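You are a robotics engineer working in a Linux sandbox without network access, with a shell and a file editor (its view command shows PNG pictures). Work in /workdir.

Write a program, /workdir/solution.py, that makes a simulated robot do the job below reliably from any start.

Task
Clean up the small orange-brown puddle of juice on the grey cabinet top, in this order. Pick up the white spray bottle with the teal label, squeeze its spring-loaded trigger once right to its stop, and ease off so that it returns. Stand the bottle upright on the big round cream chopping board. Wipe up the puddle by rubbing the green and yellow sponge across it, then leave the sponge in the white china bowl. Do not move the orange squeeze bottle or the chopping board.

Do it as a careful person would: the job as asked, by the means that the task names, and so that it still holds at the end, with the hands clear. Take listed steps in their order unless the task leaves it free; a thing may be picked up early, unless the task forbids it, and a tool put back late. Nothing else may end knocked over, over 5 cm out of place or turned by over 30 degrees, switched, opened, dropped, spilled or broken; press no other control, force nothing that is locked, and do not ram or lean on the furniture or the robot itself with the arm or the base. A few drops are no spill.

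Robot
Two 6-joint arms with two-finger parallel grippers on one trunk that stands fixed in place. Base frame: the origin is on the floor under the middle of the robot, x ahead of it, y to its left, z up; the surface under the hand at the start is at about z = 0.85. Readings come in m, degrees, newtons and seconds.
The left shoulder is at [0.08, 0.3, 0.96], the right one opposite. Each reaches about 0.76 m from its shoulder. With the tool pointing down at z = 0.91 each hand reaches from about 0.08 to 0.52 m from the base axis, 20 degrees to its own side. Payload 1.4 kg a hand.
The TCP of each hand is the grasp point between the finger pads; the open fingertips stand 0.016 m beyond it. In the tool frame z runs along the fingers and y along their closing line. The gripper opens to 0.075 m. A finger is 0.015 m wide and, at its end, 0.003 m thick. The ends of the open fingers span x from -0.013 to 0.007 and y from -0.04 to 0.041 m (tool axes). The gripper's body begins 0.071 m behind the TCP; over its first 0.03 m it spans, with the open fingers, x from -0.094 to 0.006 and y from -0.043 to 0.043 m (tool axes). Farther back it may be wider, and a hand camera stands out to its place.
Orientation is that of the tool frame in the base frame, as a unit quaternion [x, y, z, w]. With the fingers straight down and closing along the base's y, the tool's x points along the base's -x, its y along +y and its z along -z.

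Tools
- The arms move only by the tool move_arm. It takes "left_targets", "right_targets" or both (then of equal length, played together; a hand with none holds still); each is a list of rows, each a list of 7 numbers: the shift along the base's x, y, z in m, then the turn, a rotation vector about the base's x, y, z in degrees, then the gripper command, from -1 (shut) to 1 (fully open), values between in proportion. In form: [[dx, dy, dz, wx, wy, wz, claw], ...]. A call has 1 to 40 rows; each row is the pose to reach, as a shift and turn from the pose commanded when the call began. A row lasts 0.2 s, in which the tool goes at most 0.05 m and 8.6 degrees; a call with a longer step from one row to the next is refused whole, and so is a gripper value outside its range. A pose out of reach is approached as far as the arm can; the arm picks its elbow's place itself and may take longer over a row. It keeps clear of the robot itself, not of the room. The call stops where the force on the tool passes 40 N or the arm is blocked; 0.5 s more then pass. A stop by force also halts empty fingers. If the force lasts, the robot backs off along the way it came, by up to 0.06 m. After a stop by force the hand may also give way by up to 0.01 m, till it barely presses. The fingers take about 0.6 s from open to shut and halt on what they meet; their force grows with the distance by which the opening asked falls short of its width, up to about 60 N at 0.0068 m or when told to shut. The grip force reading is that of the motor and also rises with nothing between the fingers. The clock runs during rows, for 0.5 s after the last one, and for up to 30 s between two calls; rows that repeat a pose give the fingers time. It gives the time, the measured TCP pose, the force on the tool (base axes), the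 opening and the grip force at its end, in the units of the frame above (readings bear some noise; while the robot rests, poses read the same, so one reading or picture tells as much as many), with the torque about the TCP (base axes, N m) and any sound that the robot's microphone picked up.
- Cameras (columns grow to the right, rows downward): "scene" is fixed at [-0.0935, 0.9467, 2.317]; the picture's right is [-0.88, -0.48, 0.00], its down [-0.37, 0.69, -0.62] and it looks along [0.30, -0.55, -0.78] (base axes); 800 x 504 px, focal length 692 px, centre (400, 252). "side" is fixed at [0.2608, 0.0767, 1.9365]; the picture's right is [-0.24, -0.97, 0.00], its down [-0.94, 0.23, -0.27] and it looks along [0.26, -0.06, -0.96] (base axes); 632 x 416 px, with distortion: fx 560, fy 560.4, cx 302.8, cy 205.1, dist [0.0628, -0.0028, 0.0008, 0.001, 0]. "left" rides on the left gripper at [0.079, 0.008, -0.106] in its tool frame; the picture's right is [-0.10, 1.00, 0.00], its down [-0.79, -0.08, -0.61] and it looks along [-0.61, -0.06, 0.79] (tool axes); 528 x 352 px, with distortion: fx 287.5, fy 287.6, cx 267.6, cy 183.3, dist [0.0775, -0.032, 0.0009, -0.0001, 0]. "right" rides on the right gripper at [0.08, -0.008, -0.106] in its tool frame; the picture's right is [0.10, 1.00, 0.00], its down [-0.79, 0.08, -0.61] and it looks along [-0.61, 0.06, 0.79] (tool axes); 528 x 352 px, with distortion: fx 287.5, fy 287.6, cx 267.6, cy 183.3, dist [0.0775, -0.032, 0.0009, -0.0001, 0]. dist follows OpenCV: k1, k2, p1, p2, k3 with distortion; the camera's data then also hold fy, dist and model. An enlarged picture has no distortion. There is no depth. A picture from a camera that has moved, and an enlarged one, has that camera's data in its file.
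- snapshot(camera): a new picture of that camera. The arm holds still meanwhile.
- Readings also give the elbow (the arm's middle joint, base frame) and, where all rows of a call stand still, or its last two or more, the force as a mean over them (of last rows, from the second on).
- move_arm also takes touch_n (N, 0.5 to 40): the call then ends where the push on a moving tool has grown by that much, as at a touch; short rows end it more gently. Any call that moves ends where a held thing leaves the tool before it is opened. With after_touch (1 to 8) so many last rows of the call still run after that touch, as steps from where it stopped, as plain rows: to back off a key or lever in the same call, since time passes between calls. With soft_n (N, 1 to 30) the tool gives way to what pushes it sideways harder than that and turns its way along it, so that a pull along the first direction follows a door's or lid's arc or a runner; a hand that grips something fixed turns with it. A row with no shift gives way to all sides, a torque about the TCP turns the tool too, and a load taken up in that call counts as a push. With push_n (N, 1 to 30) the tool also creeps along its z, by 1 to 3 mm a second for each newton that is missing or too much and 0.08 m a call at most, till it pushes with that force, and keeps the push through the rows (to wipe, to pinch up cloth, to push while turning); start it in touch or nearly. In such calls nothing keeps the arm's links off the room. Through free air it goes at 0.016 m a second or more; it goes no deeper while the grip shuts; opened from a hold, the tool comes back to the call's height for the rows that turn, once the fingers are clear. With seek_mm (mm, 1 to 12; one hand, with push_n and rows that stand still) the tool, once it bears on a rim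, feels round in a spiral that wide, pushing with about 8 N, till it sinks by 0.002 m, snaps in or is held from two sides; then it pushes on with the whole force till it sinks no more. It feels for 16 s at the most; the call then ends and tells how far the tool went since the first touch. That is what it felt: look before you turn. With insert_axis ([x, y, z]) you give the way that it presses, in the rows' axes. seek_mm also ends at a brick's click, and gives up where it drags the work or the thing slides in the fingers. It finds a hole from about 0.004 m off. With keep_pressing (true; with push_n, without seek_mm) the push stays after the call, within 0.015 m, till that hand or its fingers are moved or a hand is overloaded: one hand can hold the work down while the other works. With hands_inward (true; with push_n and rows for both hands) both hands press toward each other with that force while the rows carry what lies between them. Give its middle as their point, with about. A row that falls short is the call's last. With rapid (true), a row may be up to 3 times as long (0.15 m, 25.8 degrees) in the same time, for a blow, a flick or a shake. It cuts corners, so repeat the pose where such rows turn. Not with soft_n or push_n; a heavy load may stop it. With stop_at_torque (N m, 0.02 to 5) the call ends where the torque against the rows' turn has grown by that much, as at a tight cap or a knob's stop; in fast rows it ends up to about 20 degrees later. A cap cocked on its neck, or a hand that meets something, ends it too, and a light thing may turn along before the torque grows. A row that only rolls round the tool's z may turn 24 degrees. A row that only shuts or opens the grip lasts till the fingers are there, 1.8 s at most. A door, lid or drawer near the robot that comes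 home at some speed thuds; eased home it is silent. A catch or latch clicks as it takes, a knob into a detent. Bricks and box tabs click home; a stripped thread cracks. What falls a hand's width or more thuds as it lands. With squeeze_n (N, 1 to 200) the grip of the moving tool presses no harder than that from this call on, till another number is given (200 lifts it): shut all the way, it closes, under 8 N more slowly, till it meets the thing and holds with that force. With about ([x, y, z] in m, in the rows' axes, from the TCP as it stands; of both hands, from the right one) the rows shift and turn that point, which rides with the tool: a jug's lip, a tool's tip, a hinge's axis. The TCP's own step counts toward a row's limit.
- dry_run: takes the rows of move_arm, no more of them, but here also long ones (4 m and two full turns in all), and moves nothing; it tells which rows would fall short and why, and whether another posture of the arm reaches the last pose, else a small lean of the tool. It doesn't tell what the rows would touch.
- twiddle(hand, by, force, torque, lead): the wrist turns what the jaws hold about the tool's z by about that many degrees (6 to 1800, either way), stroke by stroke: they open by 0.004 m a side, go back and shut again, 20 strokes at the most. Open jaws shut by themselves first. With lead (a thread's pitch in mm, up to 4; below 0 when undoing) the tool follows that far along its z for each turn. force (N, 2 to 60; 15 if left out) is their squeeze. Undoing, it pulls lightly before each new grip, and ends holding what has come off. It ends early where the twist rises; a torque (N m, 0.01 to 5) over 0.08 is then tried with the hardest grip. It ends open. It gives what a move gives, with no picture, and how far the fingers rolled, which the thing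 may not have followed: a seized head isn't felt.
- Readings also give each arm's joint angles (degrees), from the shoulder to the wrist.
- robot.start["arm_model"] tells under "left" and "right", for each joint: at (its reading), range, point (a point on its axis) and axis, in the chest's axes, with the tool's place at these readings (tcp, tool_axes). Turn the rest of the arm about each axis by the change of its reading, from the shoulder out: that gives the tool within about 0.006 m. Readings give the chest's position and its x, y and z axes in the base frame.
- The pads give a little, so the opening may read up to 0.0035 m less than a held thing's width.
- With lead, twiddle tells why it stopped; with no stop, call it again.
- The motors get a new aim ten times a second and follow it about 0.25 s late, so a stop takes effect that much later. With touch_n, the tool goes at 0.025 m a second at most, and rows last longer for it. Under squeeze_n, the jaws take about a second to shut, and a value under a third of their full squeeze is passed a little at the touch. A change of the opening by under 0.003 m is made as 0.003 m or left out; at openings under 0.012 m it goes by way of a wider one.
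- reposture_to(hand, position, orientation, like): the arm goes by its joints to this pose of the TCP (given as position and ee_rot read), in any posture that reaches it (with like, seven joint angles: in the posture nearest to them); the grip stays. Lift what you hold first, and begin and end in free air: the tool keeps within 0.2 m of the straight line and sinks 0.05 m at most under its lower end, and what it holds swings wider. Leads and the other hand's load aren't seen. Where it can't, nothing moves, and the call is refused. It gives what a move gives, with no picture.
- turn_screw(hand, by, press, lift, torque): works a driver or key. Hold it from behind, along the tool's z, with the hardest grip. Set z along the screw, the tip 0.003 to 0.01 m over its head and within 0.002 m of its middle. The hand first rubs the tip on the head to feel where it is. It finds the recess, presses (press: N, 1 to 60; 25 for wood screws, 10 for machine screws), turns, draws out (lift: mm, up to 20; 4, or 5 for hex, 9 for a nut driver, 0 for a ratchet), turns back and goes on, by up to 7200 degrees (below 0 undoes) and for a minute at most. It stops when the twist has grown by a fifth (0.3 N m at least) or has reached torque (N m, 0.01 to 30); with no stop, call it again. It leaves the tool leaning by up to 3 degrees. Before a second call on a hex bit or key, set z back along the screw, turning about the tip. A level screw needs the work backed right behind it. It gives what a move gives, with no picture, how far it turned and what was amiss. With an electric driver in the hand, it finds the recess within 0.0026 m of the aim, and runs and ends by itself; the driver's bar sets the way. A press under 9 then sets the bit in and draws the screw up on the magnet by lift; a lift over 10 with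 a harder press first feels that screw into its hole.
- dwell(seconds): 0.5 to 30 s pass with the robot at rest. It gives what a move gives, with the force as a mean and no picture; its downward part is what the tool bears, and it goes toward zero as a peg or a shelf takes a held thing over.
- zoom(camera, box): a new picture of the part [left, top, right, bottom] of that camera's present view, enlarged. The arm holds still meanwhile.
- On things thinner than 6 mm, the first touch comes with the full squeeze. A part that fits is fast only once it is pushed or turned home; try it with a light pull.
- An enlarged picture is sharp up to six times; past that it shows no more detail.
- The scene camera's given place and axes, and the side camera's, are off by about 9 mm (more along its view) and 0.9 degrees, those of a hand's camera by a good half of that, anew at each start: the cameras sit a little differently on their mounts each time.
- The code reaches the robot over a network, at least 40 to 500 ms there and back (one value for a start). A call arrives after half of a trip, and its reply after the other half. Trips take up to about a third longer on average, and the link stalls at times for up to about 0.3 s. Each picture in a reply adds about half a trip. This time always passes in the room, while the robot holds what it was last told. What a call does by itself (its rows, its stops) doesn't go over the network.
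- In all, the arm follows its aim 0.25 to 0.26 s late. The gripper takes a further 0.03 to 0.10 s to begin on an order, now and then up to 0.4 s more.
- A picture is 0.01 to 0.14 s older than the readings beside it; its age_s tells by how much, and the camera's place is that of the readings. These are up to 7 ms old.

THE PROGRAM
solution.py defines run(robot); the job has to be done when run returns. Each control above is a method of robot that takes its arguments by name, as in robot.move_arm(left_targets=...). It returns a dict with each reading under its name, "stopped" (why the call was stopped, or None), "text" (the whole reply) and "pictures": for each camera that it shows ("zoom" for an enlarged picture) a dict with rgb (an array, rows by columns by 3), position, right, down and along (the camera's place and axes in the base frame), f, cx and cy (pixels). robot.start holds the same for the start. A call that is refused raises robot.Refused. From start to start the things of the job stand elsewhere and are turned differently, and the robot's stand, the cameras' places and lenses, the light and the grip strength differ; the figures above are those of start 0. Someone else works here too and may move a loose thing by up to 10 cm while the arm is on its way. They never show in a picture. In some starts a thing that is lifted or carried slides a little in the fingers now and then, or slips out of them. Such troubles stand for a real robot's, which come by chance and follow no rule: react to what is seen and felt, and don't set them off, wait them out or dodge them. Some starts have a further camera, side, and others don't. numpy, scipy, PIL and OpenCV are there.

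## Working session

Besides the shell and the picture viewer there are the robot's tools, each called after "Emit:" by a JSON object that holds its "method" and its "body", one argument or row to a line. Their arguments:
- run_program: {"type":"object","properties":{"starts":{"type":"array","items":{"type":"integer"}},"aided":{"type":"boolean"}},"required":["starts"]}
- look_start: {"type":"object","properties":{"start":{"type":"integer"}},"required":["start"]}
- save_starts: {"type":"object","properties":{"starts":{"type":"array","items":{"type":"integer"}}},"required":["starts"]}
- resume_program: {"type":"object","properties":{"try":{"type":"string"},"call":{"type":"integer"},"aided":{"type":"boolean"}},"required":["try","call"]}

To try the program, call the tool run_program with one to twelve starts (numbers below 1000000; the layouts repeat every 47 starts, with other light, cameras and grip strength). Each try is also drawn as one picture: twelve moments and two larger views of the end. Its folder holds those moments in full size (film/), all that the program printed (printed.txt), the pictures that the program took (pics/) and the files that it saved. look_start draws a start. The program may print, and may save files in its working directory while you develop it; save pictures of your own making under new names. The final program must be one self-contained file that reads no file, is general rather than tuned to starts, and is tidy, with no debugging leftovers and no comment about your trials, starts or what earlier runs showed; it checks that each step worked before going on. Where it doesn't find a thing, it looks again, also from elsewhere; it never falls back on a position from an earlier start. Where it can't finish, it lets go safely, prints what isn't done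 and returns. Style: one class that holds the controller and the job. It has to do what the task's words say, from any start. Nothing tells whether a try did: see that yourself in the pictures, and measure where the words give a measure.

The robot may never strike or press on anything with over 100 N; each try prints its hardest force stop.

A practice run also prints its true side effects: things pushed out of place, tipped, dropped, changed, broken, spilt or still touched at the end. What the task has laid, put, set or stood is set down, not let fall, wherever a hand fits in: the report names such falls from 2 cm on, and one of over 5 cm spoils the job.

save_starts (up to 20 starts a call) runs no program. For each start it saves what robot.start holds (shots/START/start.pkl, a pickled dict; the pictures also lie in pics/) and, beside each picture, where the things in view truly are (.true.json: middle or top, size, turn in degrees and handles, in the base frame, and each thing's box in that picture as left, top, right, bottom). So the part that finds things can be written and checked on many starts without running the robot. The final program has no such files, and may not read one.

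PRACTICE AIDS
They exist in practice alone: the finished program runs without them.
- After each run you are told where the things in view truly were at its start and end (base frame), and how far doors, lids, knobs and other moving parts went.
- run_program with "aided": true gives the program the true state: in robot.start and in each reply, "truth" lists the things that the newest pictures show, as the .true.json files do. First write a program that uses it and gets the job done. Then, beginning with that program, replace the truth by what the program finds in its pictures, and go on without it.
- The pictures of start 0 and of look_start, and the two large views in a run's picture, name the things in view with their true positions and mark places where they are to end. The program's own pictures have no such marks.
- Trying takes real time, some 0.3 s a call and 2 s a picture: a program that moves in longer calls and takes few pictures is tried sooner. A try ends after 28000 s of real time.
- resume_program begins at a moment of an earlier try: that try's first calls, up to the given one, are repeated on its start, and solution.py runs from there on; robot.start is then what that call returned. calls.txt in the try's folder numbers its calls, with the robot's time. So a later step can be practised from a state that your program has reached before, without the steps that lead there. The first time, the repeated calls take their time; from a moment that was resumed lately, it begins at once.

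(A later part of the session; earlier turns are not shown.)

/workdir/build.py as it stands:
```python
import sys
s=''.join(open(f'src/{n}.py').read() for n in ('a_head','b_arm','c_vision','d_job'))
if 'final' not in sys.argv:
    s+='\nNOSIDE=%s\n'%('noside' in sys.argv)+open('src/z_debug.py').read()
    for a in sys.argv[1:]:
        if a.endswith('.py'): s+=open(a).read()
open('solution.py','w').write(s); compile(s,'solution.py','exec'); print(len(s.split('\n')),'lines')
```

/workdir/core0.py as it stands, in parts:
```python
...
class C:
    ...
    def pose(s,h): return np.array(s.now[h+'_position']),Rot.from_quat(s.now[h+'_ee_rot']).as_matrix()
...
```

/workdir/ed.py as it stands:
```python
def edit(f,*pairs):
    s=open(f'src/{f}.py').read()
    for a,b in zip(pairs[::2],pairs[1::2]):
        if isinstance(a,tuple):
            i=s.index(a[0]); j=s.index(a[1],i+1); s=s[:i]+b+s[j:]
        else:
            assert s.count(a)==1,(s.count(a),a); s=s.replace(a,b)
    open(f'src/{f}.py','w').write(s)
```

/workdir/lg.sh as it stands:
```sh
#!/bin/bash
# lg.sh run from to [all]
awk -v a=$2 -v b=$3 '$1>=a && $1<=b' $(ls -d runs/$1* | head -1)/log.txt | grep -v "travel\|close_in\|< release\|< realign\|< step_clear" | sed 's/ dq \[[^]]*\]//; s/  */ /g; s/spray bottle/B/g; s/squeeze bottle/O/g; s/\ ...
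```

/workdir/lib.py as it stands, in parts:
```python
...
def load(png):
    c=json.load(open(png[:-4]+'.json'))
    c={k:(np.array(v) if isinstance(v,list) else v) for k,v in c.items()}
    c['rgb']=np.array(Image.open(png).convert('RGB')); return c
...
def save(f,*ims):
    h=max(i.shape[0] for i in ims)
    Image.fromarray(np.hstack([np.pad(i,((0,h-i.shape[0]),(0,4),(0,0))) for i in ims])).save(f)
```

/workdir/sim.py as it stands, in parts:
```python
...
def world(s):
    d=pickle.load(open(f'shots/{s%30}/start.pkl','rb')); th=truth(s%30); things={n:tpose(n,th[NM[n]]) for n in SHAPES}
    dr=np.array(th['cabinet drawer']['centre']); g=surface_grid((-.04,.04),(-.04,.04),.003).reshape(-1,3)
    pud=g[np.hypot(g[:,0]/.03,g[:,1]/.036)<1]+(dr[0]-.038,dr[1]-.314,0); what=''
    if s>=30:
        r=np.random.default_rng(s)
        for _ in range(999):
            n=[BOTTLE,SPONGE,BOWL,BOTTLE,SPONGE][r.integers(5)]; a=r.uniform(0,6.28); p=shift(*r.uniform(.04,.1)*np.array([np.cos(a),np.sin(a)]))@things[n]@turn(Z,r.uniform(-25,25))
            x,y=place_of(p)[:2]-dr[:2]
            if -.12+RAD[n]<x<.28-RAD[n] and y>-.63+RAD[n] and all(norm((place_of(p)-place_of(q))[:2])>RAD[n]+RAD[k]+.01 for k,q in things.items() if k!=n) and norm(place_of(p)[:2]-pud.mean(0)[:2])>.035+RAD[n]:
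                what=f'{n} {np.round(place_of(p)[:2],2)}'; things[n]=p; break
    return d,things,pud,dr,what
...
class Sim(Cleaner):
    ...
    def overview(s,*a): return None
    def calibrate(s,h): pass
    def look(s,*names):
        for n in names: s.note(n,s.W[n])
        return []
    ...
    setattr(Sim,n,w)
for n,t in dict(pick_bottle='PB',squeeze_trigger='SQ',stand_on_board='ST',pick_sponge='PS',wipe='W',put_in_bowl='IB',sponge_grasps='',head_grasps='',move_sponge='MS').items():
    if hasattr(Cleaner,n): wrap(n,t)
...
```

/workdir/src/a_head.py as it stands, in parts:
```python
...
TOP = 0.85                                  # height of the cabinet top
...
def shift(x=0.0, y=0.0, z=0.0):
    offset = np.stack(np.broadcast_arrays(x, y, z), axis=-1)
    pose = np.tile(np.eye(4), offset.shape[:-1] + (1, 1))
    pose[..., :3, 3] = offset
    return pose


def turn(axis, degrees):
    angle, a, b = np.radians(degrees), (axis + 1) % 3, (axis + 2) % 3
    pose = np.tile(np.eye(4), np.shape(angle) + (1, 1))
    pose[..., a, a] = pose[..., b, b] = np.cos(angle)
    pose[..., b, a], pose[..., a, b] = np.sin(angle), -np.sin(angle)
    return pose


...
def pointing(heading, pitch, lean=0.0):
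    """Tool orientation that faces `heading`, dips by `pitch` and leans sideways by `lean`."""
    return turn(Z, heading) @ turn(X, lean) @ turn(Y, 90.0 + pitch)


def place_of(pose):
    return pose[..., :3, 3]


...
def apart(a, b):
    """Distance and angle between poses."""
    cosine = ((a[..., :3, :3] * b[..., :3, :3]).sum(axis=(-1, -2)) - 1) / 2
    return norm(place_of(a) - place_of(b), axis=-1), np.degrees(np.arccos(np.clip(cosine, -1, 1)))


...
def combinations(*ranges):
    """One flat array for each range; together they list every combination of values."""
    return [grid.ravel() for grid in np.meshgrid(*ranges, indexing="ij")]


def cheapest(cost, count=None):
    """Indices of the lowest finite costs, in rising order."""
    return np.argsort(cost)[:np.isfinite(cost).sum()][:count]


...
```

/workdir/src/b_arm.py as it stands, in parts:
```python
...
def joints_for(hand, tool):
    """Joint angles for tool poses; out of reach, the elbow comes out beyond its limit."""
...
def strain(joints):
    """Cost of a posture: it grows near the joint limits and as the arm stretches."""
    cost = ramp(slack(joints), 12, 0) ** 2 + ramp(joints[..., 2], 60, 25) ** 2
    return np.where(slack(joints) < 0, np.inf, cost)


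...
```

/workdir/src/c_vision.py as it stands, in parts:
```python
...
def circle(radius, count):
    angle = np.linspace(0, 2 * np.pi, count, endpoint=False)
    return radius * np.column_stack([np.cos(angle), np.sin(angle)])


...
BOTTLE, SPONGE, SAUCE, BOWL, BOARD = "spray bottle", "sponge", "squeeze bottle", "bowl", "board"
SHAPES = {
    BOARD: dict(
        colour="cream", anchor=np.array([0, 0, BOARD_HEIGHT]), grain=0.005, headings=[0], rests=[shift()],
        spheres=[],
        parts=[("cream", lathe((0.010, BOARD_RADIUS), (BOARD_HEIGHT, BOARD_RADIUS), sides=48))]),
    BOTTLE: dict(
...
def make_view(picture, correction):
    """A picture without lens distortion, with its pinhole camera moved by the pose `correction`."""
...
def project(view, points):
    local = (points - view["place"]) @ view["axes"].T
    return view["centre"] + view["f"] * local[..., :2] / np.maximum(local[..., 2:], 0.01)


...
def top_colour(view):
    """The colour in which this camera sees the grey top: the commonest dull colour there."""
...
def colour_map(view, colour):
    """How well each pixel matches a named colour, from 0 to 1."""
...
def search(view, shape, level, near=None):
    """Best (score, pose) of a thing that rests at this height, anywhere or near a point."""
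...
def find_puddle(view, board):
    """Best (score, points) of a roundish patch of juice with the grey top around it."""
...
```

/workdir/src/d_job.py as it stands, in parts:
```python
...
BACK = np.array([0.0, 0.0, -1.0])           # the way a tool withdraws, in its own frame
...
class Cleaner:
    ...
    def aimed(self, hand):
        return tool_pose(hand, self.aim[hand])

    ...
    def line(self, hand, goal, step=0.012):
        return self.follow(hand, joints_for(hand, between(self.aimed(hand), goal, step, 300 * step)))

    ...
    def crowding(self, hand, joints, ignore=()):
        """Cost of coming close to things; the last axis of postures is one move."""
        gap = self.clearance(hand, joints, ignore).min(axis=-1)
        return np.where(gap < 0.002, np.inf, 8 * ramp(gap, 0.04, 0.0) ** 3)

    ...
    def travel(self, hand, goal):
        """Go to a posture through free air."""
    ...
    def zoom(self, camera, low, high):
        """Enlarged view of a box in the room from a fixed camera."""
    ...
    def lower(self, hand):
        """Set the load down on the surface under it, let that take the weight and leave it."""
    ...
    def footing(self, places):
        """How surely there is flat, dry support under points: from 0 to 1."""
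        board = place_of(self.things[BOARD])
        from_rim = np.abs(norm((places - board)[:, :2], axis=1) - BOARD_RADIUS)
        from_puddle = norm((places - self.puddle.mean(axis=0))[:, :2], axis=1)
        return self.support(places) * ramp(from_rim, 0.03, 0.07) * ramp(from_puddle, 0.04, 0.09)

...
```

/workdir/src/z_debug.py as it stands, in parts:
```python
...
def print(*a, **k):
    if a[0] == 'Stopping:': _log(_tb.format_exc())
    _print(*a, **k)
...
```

```bash
cd /workdir && cp old/final_044.py solution.py && grep -h "sponge_grasps\|realign \[" runs/045_start133/log.txt | cut -c1-150; ./lg.sh 045_start133 68 79 | grep -v "track\|route" | cut -c1-150; grep -h "spot.*\(board\|spray\)" runs/045_start133/log.txt | tail -3 | cut -c1-130; echo; grep -h "sponge_grasps\|realign \[" runs/045_start141/log.txt | cut -c1-150; ./lg.sh 045_start141 60 82 | grep  "INTOOL\|bowl\| r [0-9]" | uniq -f1| cut -c1-120; ls runs/044_start132/pics/*.png | tail -9 | xargs -n1 basename | tr '\n' ' '
```

```text
 23  > realign [-0.005  0.006 -0.002]
 52  < sponge_grasps right = (6.777,<0.0000 0.0000 0.0080 t -0 -262 -24>,[ 0.042  0    -0.999]) 
 78  > realign [-0.003  0.002  0.003]
 68 < sight_of right sponge = <.5629 -.2080 .8691 o 68 1 0> TRUE [.563, -.204, .866] yaw 69 top .882 
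 69 . 110.8 r 1 <.5614 -.2043 .8822 t 69 -261 -24> e [-1 3 5] F13 lag15 w .0749 .8 
 70 . 111.8 r 2 <.5611 -.2045 .8815 t 69 -261 -24> e [-1 3 4] F9 lag22 w .0749 .1 
 71 . 112.8 r 2 <.5613 -.2047 .8815 t 69 -261 -24> e [-1 2 4] F10 lag23 w .0749 .1 
 72 . 113.8 r 2 <.5614 -.2047 .8814 t 69 -261 -24> e [-1 2 4] F9 lag27 w .0749 .1 
 73 < sight_of right sponge = <.5631 -.2083 .8689 o 68 1 0> TRUE [.563, -.204, .866] yaw 69 top .882 
 74 . 114.8 r 1 <.5615 -.2047 .8814 t 69 -261 -24> e [-1 3 4] F9 lag25 w .0749 .1 
 75 . 115.7 r 2 <.5615 -.2048 .8811 t 69 -261 -24> e [-1 3 4] F10 lag30 w .0749 .1 
 76 . 116.7 r 2 <.5617 -.2049 .8809 t 69 -261 -24> e [-1 3 4] F11 lag32 w .0749 .1 
 77 . 117.7 r 2 <.5617 -.2050 .8808 t 69 -261 -24> e [-1 2 4] F12 lag34 w .0749 .1 
 78 < sight_of right sponge = <.5631 -.2086 .8684 o 68 1 0> TRUE [.563, -.204, .866] yaw 69 top .882 
 78 > realign [-.003 .002 .003]
 79 . 121.9 r 2 <.5692 -.2099 .8737 t 68 -262 -25> e [ 7 -2 -3] F9 lag26 w .0357 8.9 
 79 < take_hold right sponge = True 
 48 < spot spray bottle = (0.8598,<0.5740 0.1761 0.8660 o -137 0 0>) TRUE [0.573, 0.172, 1.001] yaw 40.0 tilt 0 trig -0.0 
 50  < spot board = (0.8745,<0.6266 0.2204 0.8500 o -2 0 0>) TRUE [0.623, 0.22, 0.858] yaw 79.0 tilt 0 
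 50  < spot spray bottle = (0.8561,<0.5740 0.1761 0.8660 o -137 0 0>) TRUE [0.573, 0.172, 1.001] yaw 40.0 tilt 0 trig -0.0 

 23  > realign [ 0.003  0.012 -0.007]
 51  < sponge_grasps right = (0.1533,<0.0000 0.0000 0.0080 t -180 50 0>,[-0.208  0    -0.978]) 
 60 . 107.6 r 2 <.4356 -.2192 .8733 t -52 51 -2> e [ 1 0 -1] F5 lag7 w .0371 8.2 
 61 . 109.2 r 5 <.4269 -.2060 .9042 t -52 51 -2> e [ 1 0 -1] F2 lag8 w .0337 8.4 
 62 . 113.8 r 17 <.4408 -.1247 .9061 t -32 51 -2> e [ 0 -1 -1] F3 lag7 w .0337 8.4 
 63 . 115.4 r 5 <.4409 -.1243 .8760 t -32 51 -1> e [ 0 -1 4] F4 lag11 w .0337 8.9 
 64 . 116.4 r 2 <.4406 -.1259 .8731 t -32 51 -1> e [-1 -2 1] F6 lag22 w .0337 9.3 
 65 . 125.0 r 40 <.4676 -.0528 .8725 t -32 51 3> e [26 71 1] F6 lag31 w .0337 8.5 
 66 . 133.6 r 40 <.4936 -.0478 .8722 t -33 49 -4> e [52 76 0] F9 lag21 w .0337 9.5 
 67 . 135.9 r 9 <.4511 -.1095 .8727 t -32 51 2> e [10 14 1] F8 lag30 w .0337 9.1 
 68 . 136.9 r 2 <.4496 -.1146 .8749 t -32 51 1> e [8 9 3] F5 lag17 w .0337 9.0 
 69 . 138.3 r 4 <.4397 -.1233 .9096 t -32 52 -2> e [-2 0 -2] F4 lag10 w .0337 8.6 
 70 . 139.9 r 3 <.4394 -.1649 .9083 t -32 51 -2> e [-2 -1 -4] F6 lag5 w .0337 8.7 
 71 INTOOL sponge [-1. -1. -2.] z .898 tilt None
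 71 > put_in_bowl right
 72 INTOOL sponge [-1. -1. -2.] z .898 tilt None
 72 < spot bowl = (.6144,<.6425 -.2663 .8500 o -0 0 0>) TRUE [.621, -.266, .878] yaw 85.0 tilt 0 
 73 INTOOL sponge [-1. -1. -2.] z .898 tilt None
 74 . 144.6 r 15 <.6396 -.2677 .9629 t -32 32 -1> e [-2 0 -1] F3 lag5 w .0337 8.0 
 75 INTOOL sponge [-3. 0. 2.] z .957 tilt None
 75 < spot bowl = (.3527,<.6283 -.2645 .8500 o 4 0 0>) TRUE [.621, -.266, .878] yaw 85.0 tilt 0 
 76 INTOOL sponge [-3. 0. 2.] z .957 tilt None
 76 < spot bowl = (.5817,<.6286 -.2667 .8500 o -2 0 0>) TRUE [.621, -.266, .878] yaw 85.0 tilt 0 
 77 . 147.8 r 10 <.6412 -.2674 .9035 t -32 31 -0> e [-1 0 4] F2 lag13 w .0337 8.6 
 78 . 149.0 r 2 <.6406 -.2673 .9014 t -33 31 -1> e [-1 0 2] F4 lag10 w .0486 5.6 
 79 . 150.2 r 2 <.6407 -.2676 .9001 t -33 31 -1> e [-1 0 1] F3 lag9 w .0751 .0 
 80 . 152.1 r 6 <.6419 -.2667 .9608 t -32 32 -1> e [ 0 1 -3] F5 lag12 w .0751 .1 
 80 < put_in_bowl = None 
 81 . 155.6 r 14 <.2952 -.2228 1.0584 t 18 28 0> e [-1 1 -1] F2 lag3 w .0751 .0 
 82 < spot bowl = (.2761,<.6293 -.2659 .8500 o -1 0 0>) TRUE [.621, -.266, .878] yaw 85.0 tilt 0 
088_right.png 104_zoom.png 105_zoom.png 106_zoom.png 109_zoom.png 110_zoom.png 117_zoom.png 118_zoom.png 119_zoom.png 
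```

Emit:
{"method": "save_starts", "body": {
  "starts": [30,31,32,33,34,35,36,37,38,39,40,41,42,43,44,45,46]
}}

```text
shots/30: start.pkl, pics/000_scene.true.json, pics/000_right.true.json, pics/000_left.true.json, pics/000_side.true.json
shots/31: start.pkl, pics/000_scene.true.json, pics/000_right.true.json, pics/000_left.true.json, pics/000_side.true.json
shots/32: start.pkl, pics/000_scene.true.json, pics/000_right.true.json, pics/000_left.true.json, pics/000_side.true.json
shots/33: start.pkl, pics/000_scene.true.json, pics/000_right.true.json, pics/000_left.true.json, pics/000_side.true.json
shots/34: start.pkl, pics/000_scene.true.json, pics/000_right.true.json, pics/000_left.true.json, pics/000_side.true.json
shots/35: start.pkl, pics/000_scene.true.json, pics/000_right.true.json, pics/000_left.true.json, pics/000_side.true.json
shots/36: start.pkl, pics/000_scene.true.json, pics/000_right.true.json, pics/000_left.true.json, pics/000_side.true.json
shots/37: start.pkl, pics/000_scene.true.json, pics/000_right.true.json, pics/000_left.true.json, pics/000_side.true.json
shots/38: start.pkl, pics/000_scene.true.json, pics/000_right.true.json, pics/000_left.true.json, pics/000_side.true.json
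shots/39: start.pkl, pics/000_scene.true.json, pics/000_right.true.json, pics/000_left.true.json, pics/000_side.true.json
shots/40: start.pkl, pics/000_scene.true.json, pics/000_right.true.json, pics/000_left.true.json, pics/000_side.true.json
shots/41: start.pkl, pics/000_scene.true.json, pics/000_right.true.json, pics/000_left.true.json, pics/000_side.true.json
shots/42: start.pkl, pics/000_scene.true.json, pics/000_right.true.json, pics/000_left.true.json, pics/000_side.true.json
shots/43: start.pkl, pics/000_scene.true.json, pics/000_right.true.json, pics/000_left.true.json, pics/000_side.true.json
shots/44: start.pkl, pics/000_scene.true.json, pics/000_right.true.json, pics/000_left.true.json, pics/000_side.true.json
shots/45: start.pkl, pics/000_scene.true.json, pics/000_right.true.json, pics/000_left.true.json, pics/000_side.true.json
shots/46: start.pkl, pics/000_scene.true.json, pics/000_right.true.json, pics/000_left.true.json
```

```bash
cd /workdir && grep -h "spot bowl" runs/045_start141/log.txt | head -9 | sed 's/  */ /g' | cut -c1-50; cat tv.py | head -24 | cut -c1-200; python - <<'E'
import cv2,numpy as np
r='runs/044_start132/pics/'
import glob
z=sorted(glob.glob(r+'*zoom.png'))
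ims=[cv2.imread(p) for p in (z[1],r+'105_zoom.png',r+'118_zoom.png')]
cv2.imwrite('v/b.png',np.hstack([cv2.resize(i,(int(300*i.shape[1]/i.shape[0]),300),interpolation=cv2.INTER_AREA) for i in ims]))
E
```

```text
 0 < spot bowl = (0.2445,<0.6823 0.2772 0.8500 o -
 0 < spot bowl = (0.5696,<0.6189 -0.2493 0.8500 o 
 8 < spot bowl = (0.7096,<0.6308 -0.2795 0.8500 o 
 8 < spot bowl = (0.8263,<0.6243 -0.2764 0.8500 o 
 9 < spot bowl = (0.6958,<0.6269 -0.2797 0.8500 o 
 12 < spot bowl = (0.696,<0.6269 -0.2797 0.8500 o 
 51 < spot bowl = (0.7133,<0.6319 -0.2669 0.8500 o
 72 < spot bowl = (0.6144,<0.6425 -0.2663 0.8500 o
 75 < spot bowl = (0.3527,<0.6283 -0.2645 0.8500 o
import sys,pickle,json,glob,time
exec(''.join(open(f'src/{n}.py').read() for n in ('a_head','b_arm','c_vision')))
np.set_printoptions(suppress=True,linewidth=200,precision=3)
from PIL import Image
NM={BOTTLE:'spray bottle',SPONGE:'sponge',SAUCE:'chilli squeeze bottle',BOWL:'china bowl',BOARD:'chopping board'}
def truth(s):
    th={}
    for f in glob.glob(f'shots/{s}/pics/*.true.json'):
        for t in json.load(open(f))['things']: th[t['name']]=t
    return th
def tpose(n,t):
    c=np.array(t['centre']); yaw=0
    if n==BOTTLE: return shift(*c)@turn(Z,t['yaw']+180)@shift(-.003,0,-.135)
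    if n==SPONGE:
        if 'corners' in t:
            k=np.array(t['corners'])[:,:2]; e=max([k[1]-k[0],k[2]-k[1]],key=norm); yaw=np.degrees(np.arctan2(e[1],e[0]))
        else: yaw=t['yaw']
        return shift(*c)@turn(Z,yaw)
    return shift(*c[:2],TOP)
def draw(im,v,sh,pose,col=(255,0,255)):
    p,_=outline(v,sh,pose)
    for u in project(v,carry(pose,p)): im[int(round(u[1])),int(round(u[0]))]=col
def joints(d,h):
    j=np.array(d[h+'_joint angles']); k=1 if h=='right' else -1
```

View /workdir/v/b.png

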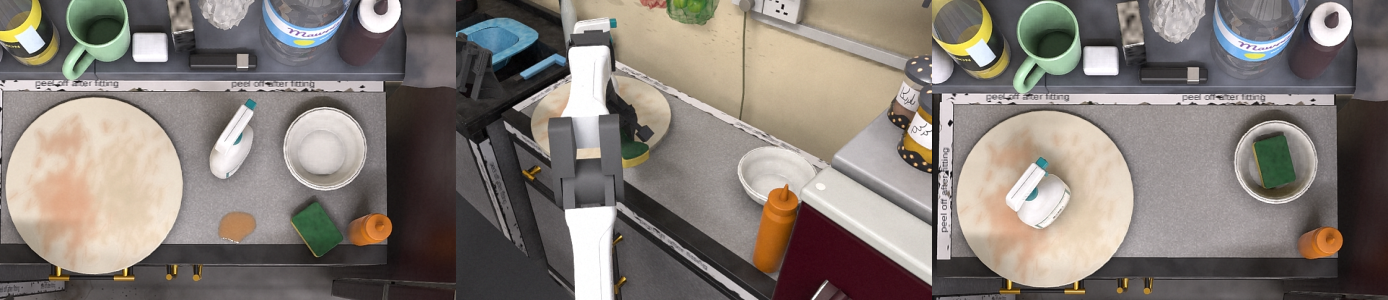

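```bash
cd /workdir && python - <<'E'
import glob,re,numpy as np
out=[]
for f in sorted(glob.glob('runs/0[1-9]*/log.txt')):
    ph=None;a=b=None
    for l in open(f):
        if '> pick_sponge' in l: ph='p';a=None
        if '> put_in_bowl' in l: ph='b'
        m=re.search(r'> realign \[\s*(\S+)\s+(\S+)',l)
        if m and a is not None: a=(a[0],a[1]+[float(m[1]),float(m[2])])
        if ph=='b' and ' . ' in l: break
        m=re.search(r'spot bowl = \((\S+),<(\S+) (\S+) .*TRUE \[(\S+), (\S+),',l)
        if m:
            v=list(map(float,m.groups())); e=(v[0],np.array(v[1:3])-v[3:5])
            if v[0]>.45:
                if ph=='p' and (a is None or e[0]>a[0]): a=e
                if ph=='b' and (b is None or e[0]>b[0]): b=e
    if a and b: out.append((np.linalg.norm(a[1]),np.linalg.norm(b[1]),np.linalg.norm(a[1]-b[1]),a[0]/10,b[0]/10))
o=np.array(out)*1000; print(len(o),o.mean(0).round(1),o.max(0).round()); print(o[o[:,2]>4].round().astype(int).tolist())
E
python - <<'E'
s=open('/workdir/sim.py').read()
s=s.replace("s%30","s%47").replace("    if s>=30:\n","""    if 47<=s<470:
        r=np.random.default_rng(s); e=np.r_[r.normal(0,.012,2),0]; pud=pud+e
        things={n:shift(*e+np.r_[r.normal(0,.004,2),0])@p@turn(Z,r.normal(0,3)) for n,p in things.items()}
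    if s>=470:
""").replace("move_sponge='MS'","lay_handier='LH'")
open('/workdir/sim.py','w').write(s)
E
(timeout 570 python sim.py q 30:47 86 133 180 227 77:86 > /tmp/s0 & timeout 570 python sim.py q 470:500 > /tmp/s1 & wait); cat /tmp/s0 /tmp/s1 | cut -c1-210
```

```text
72 [ 7.3  7.7  1.8 81.4 77.8] [24. 27. 11. 88. 90.]
[[11, 15, 7, 78, 73], [23, 27, 5, 78, 78], [0, 5, 4, 82, 66], [24, 27, 5, 79, 79], [3, 6, 4, 83, 69], [11, 22, 11, 71, 61]]
```

```bash
cd /workdir && export OMP_NUM_THREADS=1 OPENBLAS_NUM_THREADS=1 && time (timeout 500 python -u sim.py 39 86 133 180 > /tmp/s0 & timeout 500 python -u sim.py 227 274 321 368 > /tmp/s1 & wait); cat /tmp/s0 /tmp/s1 | cut -c1-210
```

```text
39  PB (1.0) (0.5) SQr STr PSr (7.1 p65) Wr IBr gap 0.020 bow@IB off 0.06 1s 
86  PB (0.6) (0.3) SQr STr PSr (5.2 p83) Wr IBr gap 0.016 bow@IB off 0.06 1s 
133  PB (0.6) (0.3) SQr STr PSr (4.3 p65) Wr IBr gap 0.024 bow@IB off 0.06 1s 
180  PB (1.6) (0.4) SQr STr PSr (7.0 p65) Wr IBr gap 0.020 bow@IB off 0.06 2s 
227  PB (1.8) (1.2) SQr STr PSr (8.0 p72) Wr IBr gap 0.015 bow@IB off 0.08 1s 
274  PB (0.8) (0.3) SQr STr PSr (8.2 p65) Wr IBr gap 0.017 squ@PS off 0.06 2s 
321  PB (0.6) (0.4) SQr STr PSr (6.8 p65) Wr IBr gap 0.026 bow@IB off 0.06 2s 
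368  PB (1.4) (0.2) SQr STr PSr (5.0 p72) Wr IBr gap 0.024 squ@PS off 0.06 1s 
real	0m6.063s
user	0m10.993s
sys	0m0.640s
```

```bash
cd /workdir && export OMP_NUM_THREADS=1 OPENBLAS_NUM_THREADS=1 && time ( (timeout 560 python -u sim.py q 47:330; echo rc $?) > /tmp/s0 & (timeout 560 python -u sim.py q 470:750; echo rc $?) > /tmp/s1 & wait); for f in /tmp/s0 /tmp/s1; do grep -vc FAIL $f; grep "FAIL\|^rc" $f | sed 's/PB ([^)]*) ([^)]*)/PB/g; s/gap.*FAIL Stopping//' | cut -c1-130; done
```

```text
7
108  PB SQr STr PSr (inf p50) : the sponge is out of reach
rc 0
5
562 spray bottle [ 0.76 -0.08] PB : the spray bottle is out of reach
567 spray bottle [ 0.73 -0.13] PB : the spray bottle is out of reach
583 spray bottle [ 0.79 -0.07] PB : the spray bottle is out of reach
596 spray bottle [ 0.73 -0.09] PB : the spray bottle is out of reach
677 spray bottle [ 0.77 -0.03] PB : the spray bottle is out of reach
rc 0
real	8m21.046s
user	16m11.535s
sys	0m6.962s
```

```bash
cd /workdir && export OMP_NUM_THREADS=1 OPENBLAS_NUM_THREADS=1 && python - <<'E'
from ed import edit
edit('d_job',
'''            (0, 180), (-8, 0, 8), range(38, 111, 6), range(-24, 25, 6), (-0.012, 0.0, 0.012), (0.3, 1.0))
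''',
'''            (0, 180), range(-16, 17, 8), range(38, 111, 6), range(-24, 25, 6), (-0.012, 0.0, 0.012), (0.3, 1.0))
''',
'''    def strokes(self, hand, middle, force):
        """Postures that rub the sponge to and fro over a point and round it, clear of all else."""
''',
'''    def lay_handier(self, hand):
        """Lay the sponge down close by, turned so that the next grasp gives a longer reach."""
        in_tool = self.held[hand][1]
        x, y, _ = place_of(self.aimed(hand) @ in_tool)
        dx, dy, heading = combinations(np.arange(-0.1, 0.11, 0.02), np.arange(-0.1, 0.11, 0.02), range(0, 360, 10))
        spots = shift(x + dx, y + dy, TOP) @ SHAPES[SPONGE]["rests"][0]
        laying, taking = spots @ turn(Z, heading) @ inv(in_tool), spots @ pointing((heading + 90) % 180 - 90, 48)
        joints = joints_for(hand, np.stack([shift(z=0.035) @ laying, laying, laying @ shift(*0.05 * BACK), taking], 1))
        cost = strain(joints).sum(axis=1) + 5 * (1 - self.footing(place_of(spots))) + np.hypot(dx, dy)
        order = cheapest(cost, 400)
        cost = cost[order] + self.crowding(hand, joints[order], ("top",))
        if not np.isfinite(cost).any():
            raise RuntimeError("there is no room to take the sponge anew")
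        if self.travel(hand, joints[order[cost.argmin()], 0]):
            self.lower(hand)

    def strokes(self, hand, middle, force):
        """Postures that rub the sponge to and fro over a point and round it, clear of all else, or None."""
''',
'''        if not np.isfinite(cost):
            raise RuntimeError("the puddle is out of reach")
        return joints
''',
'''        return joints if np.isfinite(cost) else None
''',
'''        """Rub the sponge across the points and lift it; false if that was cut short."""
        path = self.strokes(hand, points.mean(axis=0), force)
''',
'''        """One try at rubbing the sponge across the points and lifting it; whether that was done."""
        path = self.strokes(hand, points.mean(axis=0), force)
        if path is None:
            self.lay_handier(hand)
            return False
''',
'''    def put_in_bowl(self, hand):
        """One try at setting the sponge down in the bowl."""
        self.look(SAUCE, BOWL)
        bowl, in_tool = self.things[BOWL], self.held[hand][1]
''',
'''    def check_bowl(self):
        """The bowl's pose. With an arm in the view, the known one stands unless it has clearly been moved."""
        known = self.things[BOWL]
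        self.look(BOWL)
        if apart(known, self.things[BOWL])[0] < 0.015:
            self.things[BOWL] = known
        return self.things[BOWL]

    def put_in_bowl(self, hand):
        """One try at setting the sponge down in the bowl."""
        self.look(SAUCE)
        bowl, in_tool = self.check_bowl(), self.held[hand][1]
''',
'''            raise RuntimeError("the bowl is out of reach")
''',
'''            self.lay_handier(hand)
            return
''',
'''        self.look(BOWL)
        if apart(bowl, self.things[BOWL])[0] < 0.015 and self.line(hand, tools[best], 0.007):
''',
'''        if self.check_bowl() is bowl and self.line(hand, tools[best], 0.007):
''')
E
cat > sim3.py <<'E'
"""sim with the first wipe plan refused, which forces a regrip"""
exec(open('sim.py').read().replace("    def calibrate(s,h): pass","    def calibrate(s,h): pass\n    def strokes(s,*a): return super().strokes(*a) if 'LHr' in s.ev else None"))
E
python -u sim.py 108 14 61 155; (python -u sim3.py 39 86 133 14 > /tmp/s0; python -u sim3.py q 0:20 >> /tmp/s0) & python -u sim3.py q 20:47 > /tmp/s1; wait; cat /tmp/s0 /tmp/s1 | cut -c1-170; python build.py
```

```text
108  PB (10.7) (2.5) SQr STr PSr (22.3 p58) Wr IBr gap -0.003 bow@IB off 0.10 3s 
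14  PB (3.7) (1.3) SQr STr PSr (4.9 p38) Wr IBr gap 0.008 squ@PS off 0.08 2s 
61  PB (3.6) (0.9) SQr STr PSr (8.8 p38) Wr IBr gap 0.002 squ@PS off 0.08 2s 
155  PB (4.2) (1.0) SQr STr PSr (5.2 p38) Wr IBr gap 0.007 squ@PS off 0.08 2s 
39  PB (1.0) (0.5) SQr STr PSr (7.1 p65) Wr LHr gap 0.028 squ@PS off 0.06 1s FAIL Stopping: there is no room to take the sponge anew
86  PB (0.6) (0.3) SQr STr PSr (5.2 p83) Wr LHr PSr (0.5 p56) Wr IBr gap 0.021 bow@IB off 0.06 2s 
133  PB (0.6) (0.3) SQr STr PSr (4.3 p65) Wr LHr PSr (0.4 p50) Wr IBr gap 0.006 squ@LH off 0.06 2s 
14  PB (3.7) (1.3) SQr STr PSr (4.9 p38) Wr LHr PSr (0.4 p38) Wr IBr gap 0.008 squ@PS off 0.08 2s 
12  PB (3.2) (0.2) SQr STr PSr (4.7 p78) Wr LHr gap 0.019 squ@PS off 0.06 1s FAIL Stopping: there is no room to take the sponge anew
39  PB (1.0) (0.5) SQr STr PSr (7.1 p65) Wr LHr gap 0.028 squ@PS off 0.06 1s FAIL Stopping: there is no room to take the sponge anew
1699 lines
```

Emit:
{"method": "run_program", "body": {
  "starts": [133,141],
  "aided": true
}}

```text
start 133: the program ran to its end; ended at 284 s after 178 calls; force stops 0; side effects: none; picture: runs/047_start133/film.png
truly, at the start (base frame, m): spray bottle middle [0.647, -0.053, 0.985], turned -4.0 degrees; spray bottle trigger middle [0.61, -0.05, 1.075], turned to -0.0 degrees (shut 0.0, open 20.0); chopping board middle [0.623, 0.22, 0.858], turned 79.0 degrees; sponge middle [0.56, -0.202, 0.866]; china bowl middle [0.741, -0.24, 0.878], turned 101.0 degrees; chilli squeeze bottle middle [0.506, -0.313, 0.955], turned -3.0 degrees; cabinet drawer middle [0.549, 0.233, 0.688], slid to 0.0 (shut 0.0, open 0.26); sink scraper middle [0.628, 0.496, 0.859], turned -88.0 degrees; freezer door middle [0.337, -0.665,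 1.005], turned to 0.0 degrees (shut 0.0, open 110.0)
truly, at the end (base frame, m): spray bottle middle [0.571, 0.171, 1.001], turned 40.0 degrees; spray bottle trigger middle [0.543, 0.148, 1.092], turned to -0.0 degrees (shut 0.0, open 20.0); chopping board middle [0.623, 0.22, 0.858], turned 79.0 degrees; sponge middle [0.511, -0.151, 0.866]; china bowl middle [0.741, -0.24, 0.878], turned 101.0 degrees; chilli squeeze bottle middle [0.506, -0.313, 0.955], turned -3.0 degrees; spice jar middle [0.463, -0.478, 1.28], turned -118.0 degrees; spice jar middle [0.515, -0.446, 1.278], turned -115.0 degrees; spice jar lid middle [0.463, -0.478, 1.327], turned -118.0 degrees; spice jar lid middle [0.515, -0.446, 1.323], turned -115.0 degrees; spice jar middle [0.442, -0.54, 1.278], turned -132.0 degrees; spice jar lid middle [0.442, -0.54, 1.323], turned -132.0 degrees; spice jar middle [0.522, -0.522, 1.28], turned -120.0 degrees; spice jar middle [0.57, -0.483, 1.284], turned -110.0 degrees; freezer door middle [0.337, -0.665, 1.005], turned to 0.0 degrees (shut 0.0, open 110.0)
truly, parts that move: spray bottle trigger turns from 0 (shut) to 20 (open) degrees: -0 at the start, -0 to 20 on the way, -0 at the end; cabinet drawer slides from 0 (shut) to 260 (open) mm: 0 at the start, 0 to 0 on the way, 0 at the end; freezer door turns from 0 (shut) to 110 (open) degrees: 0 at the start, 0 to 0 on the way, 0 at the end; tall cabinet door turns from 0 (shut) to 88 (open) degrees: 0 at the start, 0 to 0 on the way, 0 at the end
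Stopping: the sponge could not be handled
Not done: wipe up the puddle; leave the sponge in the bowl.

start 141: the program ran to its end; ended at 155 s after 86 calls; force stops 0; side effects: none; picture: runs/047_start141/film.png
truly, at the start (base frame, m): spray bottle middle [0.597, -0.1, 0.985], turned 72.0 degrees; spray bottle trigger middle [0.586, -0.135, 1.075], turned to -0.0 degrees (shut 0.0, open 20.0); chopping board middle [0.566, 0.255, 0.858], turned 94.0 degrees; sponge middle [0.436, -0.216, 0.867]; china bowl middle [0.621, -0.266, 0.878], turned 85.0 degrees; chilli squeeze bottle middle [0.446, -0.342, 0.956], turned 25.0 degrees; cabinet drawer middle [0.499, 0.233, 0.688], slid to 0.0 (shut 0.0, open 0.26); sink scraper middle [0.578, 0.496, 0.859], turned -88.0 degrees; dish soap bottle middle [0.732, 0.532, 0.957], turned -40.0 degrees; spice jar middle [0.465, -0.446, 1.278], turned -115.0 degrees; freezer door middle [0.287, -0.665, 1.005], turned to 0.0 degrees (shut 0.0, open 110.0); spice jar middle [0.52, -0.483, 1.284], turned -110.0 degrees; spice jar middle [0.413, -0.478, 1.28], turned -118.0 degrees
truly, at the end (base frame, m): spray bottle middle [0.53, 0.239, 1.001], turned 49.0 degrees; spray bottle trigger middle [0.506, 0.211, 1.092], turned to -0.0 degrees (shut 0.0, open 20.0); chopping board middle [0.566, 0.255, 0.858], turned 94.0 degrees; sponge middle [0.625, -0.27, 0.877]; china bowl middle [0.621, -0.266, 0.878], turned 85.0 degrees; chilli squeeze bottle middle [0.446, -0.342, 0.956], turned 25.0 degrees; spice jar middle [0.465, -0.446, 1.278], turned -115.0 degrees; spice jar middle [0.413, -0.478, 1.28], turned -118.0 degrees; spice jar lid middle [0.465, -0.446, 1.323], turned -115.0 degrees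; spice jar lid middle [0.413, -0.478, 1.327], turned -118.0 degrees; spice jar middle [0.392, -0.54, 1.278], turned -132.0 degrees; spice jar middle [0.52, -0.483, 1.284], turned -110.0 degrees; spice jar middle [0.472, -0.522, 1.28], turned -120.0 degrees; spice jar lid middle [0.392, -0.54, 1.323], turned -132.0 degrees; spice jar lid middle [0.472, -0.522, 1.327], turned -120.0 degrees; cabinet drawer middle [0.499, 0.233, 0.688], slid to 0.0 (shut 0.0, open 0.26)
truly, parts that move: spray bottle trigger turns from 0 (shut) to 20 (open) degrees: -0 at the start, -0 to 20 on the way, -0 at the end; cabinet drawer slides from 0 (shut) to 260 (open) mm: 0 at the start, 0 to 0 on the way, 0 at the end; freezer door turns from 0 (shut) to 110 (open) degrees: 0 at the start, 0 to 0 on the way, 0 at the end; sink tap knob turns from 0 (shut) to 120 (open) degrees: 0 at the start, 0 to 0 on the way, 0 at the end; tall cabinet door turns from 0 (shut) to 88 (open) degrees: 0 at the start, 0 to 0 on the way, 0 at the end
The job is done.
```

```bash
cd /workdir && cp old/final_044.py solution.py && ./lg.sh 047_start133 50 178 | grep "> pick\|wipe\|grasps\|take_hold\|release\|juice\|wetview\|spot sponge\|sight_of.*None\|reach\|NONE\|stop" | cut -c1-150 | head -40
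```

```text
 50 < spot sponge = (.9519,<.5653 -.2097 .8660 o 66 0 0>) TRUE [.56, -.202, .866] yaw 67 top .882 
 51 < sponge_grasps right = (6.746,<.0000 .0000 .0080 t -0 -262 -24>,[ .042 0 -.999]) 
 53 < spot sponge = (0,<.3825 .3812 .8660 o 51 0 0>) TRUE [.56, -.202, .866] yaw 67 top .882 
 54 < spot sponge = (.5529,<.5663 -.2092 .8660 o 68 0 0>) TRUE [.56, -.202, .866] yaw 67 top .882 
 80 < take_hold right sponge = True 
 81 > wipe right arr(185, 3) 4
 83 > release right [ 0 0 -1.] .1
 86 < wipe = False 
 87 > pick_sponge right
 88 < spot sponge = (.8113,<.5534 -.1776 .8660 o 124 0 0>) TRUE [.552, -.175, .866] yaw 120 top .882 
 89 < sponge_grasps right = (.2601,<.0000 .0000 .0080 t -180 44 0>,[-.239 0 -.971]) 
 91 < spot sponge = (0,<.5486 -.1762 .8660 o 112 0 0>) TRUE [.552, -.175, .866] yaw 120 top .882 
 92 < spot sponge = (.8735,<.5516 -.1787 .8660 o 122 0 0>) TRUE [.552, -.175, .866] yaw 120 top .882 
100 < take_hold right sponge = True 
101 > wipe right arr(185, 3) 4
103 > release right [ 0 0 -1.] .1
106 < wipe = False 
107 > pick_sponge right
108 < spot sponge = (.8862,<.5444 -.1560 .8660 o 152 0 0>) TRUE [.545, -.159, .866] yaw 149 top .882 
109 < sponge_grasps right = (.1533,<.0000 .0000 .0080 t -180 50 0>,[-.208 0 -.978]) 
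111 < spot sponge = (.1415,<.5442 -.1530 .8660 o 152 0 0>) TRUE [.545, -.159, .866] yaw 149 top .882 
112 < spot sponge = (.1263,<.5455 -.1600 .8660 o 149 0 0>) TRUE [.545, -.159, .866] yaw 149 top .882 
118 < take_hold right sponge = True 
119 > wipe right arr(185, 3) 4
121 > release right [ 0 0 -1.] .1
124 < wipe = False 
125 > pick_sponge right
126 < spot sponge = (.9457,<.5307 -.1493 .8660 o 170 0 0>) TRUE [.532, -.152, .866] yaw 169 top .882 
127 < sponge_grasps right = (.1533,<.0000 .0000 .0080 t -180 50 0>,[-.208 0 -.978]) 
129 < spot sponge = (.1692,<.5306 -.1466 .8660 o 172 0 0>) TRUE [.532, -.152, .866] yaw 169 top .882 
130 < spot sponge = (0,<.5318 -.1518 .8660 o -11 0 0>) TRUE [.532, -.152, .866] yaw 169 top .882 
136 < take_hold right sponge = True 
137 > wipe right arr(185, 3) 4
139 > release right [ 0 0 -1.] .1
142 < wipe = False 
143 > pick_sponge right
144 < spot sponge = (.8169,<.5173 -.1496 .8660 o 152 0 0>) TRUE [.517, -.152, .866] yaw 150 top .882 
145 < sponge_grasps right = (.1533,<.0000 .0000 .0080 t -180 50 0>,[-.208 0 -.978]) 
147 < spot sponge = (.1061,<.5167 -.1456 .8660 o 151 0 0>) TRUE [.517, -.152, .866] yaw 150 top .882 
148 < spot sponge = (.1956,<.5177 -.1532 .8660 o 151 0 0>) TRUE [.517, -.152, .866] yaw 150 top .882 
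```

```bash
cd /workdir && cat > tp.py <<'E'
exec(open('tv.py').read().split("if __name__")[0])
import re
def views(r):
    out=[];seen=[]
    for p in sorted(glob.glob(r+'/pics/*zoom.png'))[:2]:
        j=json.load(open(p[:-4]+'.json'))
        if j['position'] in seen: continue
        seen.append(j['position']); j['rgb']=np.array(Image.open(p).convert('RGB')); v=make_view(j,shift()); v['grey']=top_colour(v); out.append(v)
    return out
if __name__=='__main__':
  ims=[]
  for v in views(sys.argv[1]):
    b=search(v,SHAPES[BOARD],TOP)[1]; s,p=find_puddle(v,b); print(s,None if p is None else (len(p),p.mean(0)),v['grey'])
    im=v['rgb'].copy()
    if p is not None: cv2.circle(im,tuple(project(v,p.mean(0)).astype(int).tolist()),35,(255,0,255),2)
    j=(colour_map(v,'juice')*255).astype(np.uint8); g=(colour_map(v,'grey')*160).astype(np.uint8)
    for i in (im,np.dstack([j,j*0,g])): ims.append(cv2.resize(i,(int(280*i.shape[1]/i.shape[0]),280),interpolation=cv2.INTER_AREA))
  Image.fromarray(np.hstack(ims)).save('v/b.png')
E
python tp.py runs/047_start133
```

```text
0.8281014561653137 (405, array([ 0.53 , -0.106,  0.85 ])) [158.017 157.802 158.951]
0.8564566373825073 (191, array([ 0.598, -0.412,  0.85 ])) [153.554 153.452 160.071]
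```

View /workdir/v/b.png

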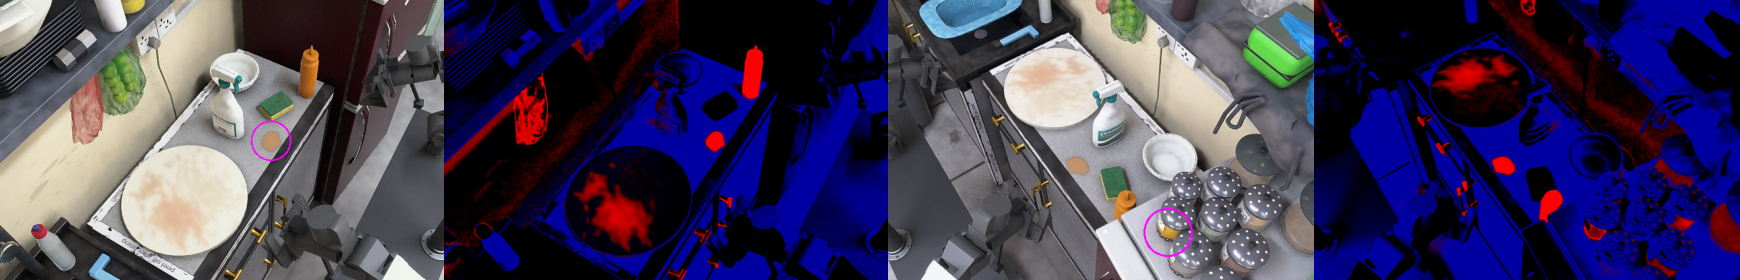

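```bash
cd /workdir && wc -l src/*.py && cat tp.py && grep -n "def find_puddle" -A75 src/c_vision.py
```

```text
  106 src/a_head.py
  106 src/b_arm.py
  430 src/c_vision.py
  946 src/d_job.py
    7 src/y_blind.py
   31 src/y_fault.py
   22 src/y_look.py
  108 src/z_debug.py
 1756 total
exec(open('tv.py').read().split("if __name__")[0])
import re
def views(r):
    out=[];seen=[]
    for p in sorted(glob.glob(r+'/pics/*zoom.png'))[:2]:
        j=json.load(open(p[:-4]+'.json'))
        if j['position'] in seen: continue
        seen.append(j['position']); j['rgb']=np.array(Image.open(p).convert('RGB')); v=make_view(j,shift()); v['grey']=top_colour(v); out.append(v)
    return out
if __name__=='__main__':
  ims=[]
  for v in views(sys.argv[1]):
    b=search(v,SHAPES[BOARD],TOP)[1]; s,p=find_puddle(v,b); print(s,None if p is None else (len(p),p.mean(0)),v['grey'])
    im=v['rgb'].copy()
    if p is not None: cv2.circle(im,tuple(project(v,p.mean(0)).astype(int).tolist()),35,(255,0,255),2)
    j=(colour_map(v,'juice')*255).astype(np.uint8); g=(colour_map(v,'grey')*160).astype(np.uint8)
    for i in (im,np.dstack([j,j*0,g])): ims.append(cv2.resize(i,(int(280*i.shape[1]/i.shape[0]),280),interpolation=cv2.INTER_AREA))
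  Image.fromarray(np.hstack(ims)).save('v/b.png')
410:def find_puddle(view, board):
411-    """Best (score, points) of a roundish patch of juice with the grey top around it."""
412-    grid = surface_grid(*AREA, 0.003)
413-    juice, seen = juice_on_top(view, grid)
414-    seen &= norm(grid - place_of(board), axis=-1) > BOARD_RADIUS + 0.005
415-    grey = sample(colour_map(view, "grey"), project(view, grid)) * seen
416-    wet = cv2.morphologyEx(((juice > 0.4) & seen).astype(np.uint8), cv2.MORPH_CLOSE, np.ones((3, 3), np.uint8))
417-    count, labels, stats, _ = cv2.connectedComponentsWithStats(wet)
418-    best = 0.0, None
419-    for label in range(1, count):
420-        if not 60 < stats[label, cv2.CC_STAT_AREA] < 1500:
421-            continue
422-        patch = (labels == label).astype(np.uint8)
423-        ring = cv2.dilate(patch, np.ones((11, 11), np.uint8)) > cv2.dilate(patch, np.ones((5, 5), np.uint8))
424-        narrow, wide = np.sqrt(np.abs(np.linalg.eigvalsh(np.cov(grid[patch > 0][:, :2].T))))
425-        score = grey[ring].mean() * ramp(narrow / wide, 0.1, 0.5) * ramp(patch.sum(), 0, 150)
426-        if score > best[0]:
427-            best = float(score), grid[patch > 0]
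428-    return best
429-
430-
```

```bash
cd /workdir && grep -n "puddle" src/d_job.py src/a_head.py src/b_arm.py | head -80; ls runs 2>/dev/null | tail -20; ls
```

```text
src/d_job.py:23:WIPE = "wipe up the puddle"
src/d_job.py:43:        self.things, self.puddle = {}, None                             # poses by name, and wet points
src/d_job.py:377:    def locate_puddle(self):
src/d_job.py:380:            found = [find_puddle(self.screened(view), self.things[BOARD]) for view in source]
src/d_job.py:383:                self.puddle = points
src/d_job.py:385:        raise RuntimeError("the puddle was not found")
src/d_job.py:393:        if self.puddle is not None:
src/d_job.py:394:            self.puddle = self.puddle + error
src/d_job.py:624:        known += [place_of(self.things[BOARD])[:2] + circle(0.1, 12), self.puddle[:, :2]]
src/d_job.py:632:        from_puddle = norm((places - self.puddle.mean(axis=0))[:, :2], axis=1)
src/d_job.py:633:        return self.support(places) * ramp(from_rim, 0.03, 0.07) * ramp(from_puddle, 0.04, 0.09)
src/d_job.py:757:        outward = (self.puddle.mean(axis=0) - BASES[hand]) * (1, 1, 0)
src/d_job.py:758:        beyond = shift(*self.puddle.mean(axis=0) + 0.045 * outward / norm(outward) + (0, 0, 0.015))
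src/d_job.py:800:        radius = norm(self.puddle - self.puddle.mean(axis=0), axis=1).max()
src/d_job.py:830:        """Take the sponge out of the scene camera's view of the puddle, but not off the top."""
src/d_job.py:834:        ray = np.linspace(self.puddle.mean(axis=0), self.robot.start["pictures"]["scene"]["position"], 40)
src/d_job.py:842:        """Points in and round the puddle that are still wet; the whole puddle if its place cannot be seen."""
src/d_job.py:843:        middle = self.puddle.mean(axis=0)
src/d_job.py:855:        return self.puddle
src/d_job.py:906:                if self.wipe(hand, self.puddle if wet is None else wet, 4.0 + rounds):
src/d_job.py:936:            self.locate_puddle()
src/a_head.py:1:"""Squeeze a spray bottle, stand it on a board, wipe up a puddle and put the sponge in a bowl.
042_start44
042_start99
043_start111
043_start120
044_start129
044_start130
044_start131
044_start132
044_start133
044_start134
044_start135
044_start136
044_start137
044_start139
044_start140
044_start141
045_start133
045_start141
047_start133
047_start141
ba.py
build.py
core0.py
e1.py
ed.py
ends.py
exp.py
lg.sh
lib.py
mkworlds.py
mont.py
moved.py
old
pics
pinch.py
runs
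shots
sim.py
sim2.py
sim3.py
solution.py
specks.py
src
st1.py
start0
summ.py
t1.py
t2.py
t3.py
t4.py
t5.py
t6.py
t7.py
t8.py
t9.py
tc.py
tc2.py
tc3.py
tc4.py
tf.py
tg.py
th.py
ti.py
tp.py
tv.py
tw.py
tw2.py
v
worlds.pkl
x1.py
```

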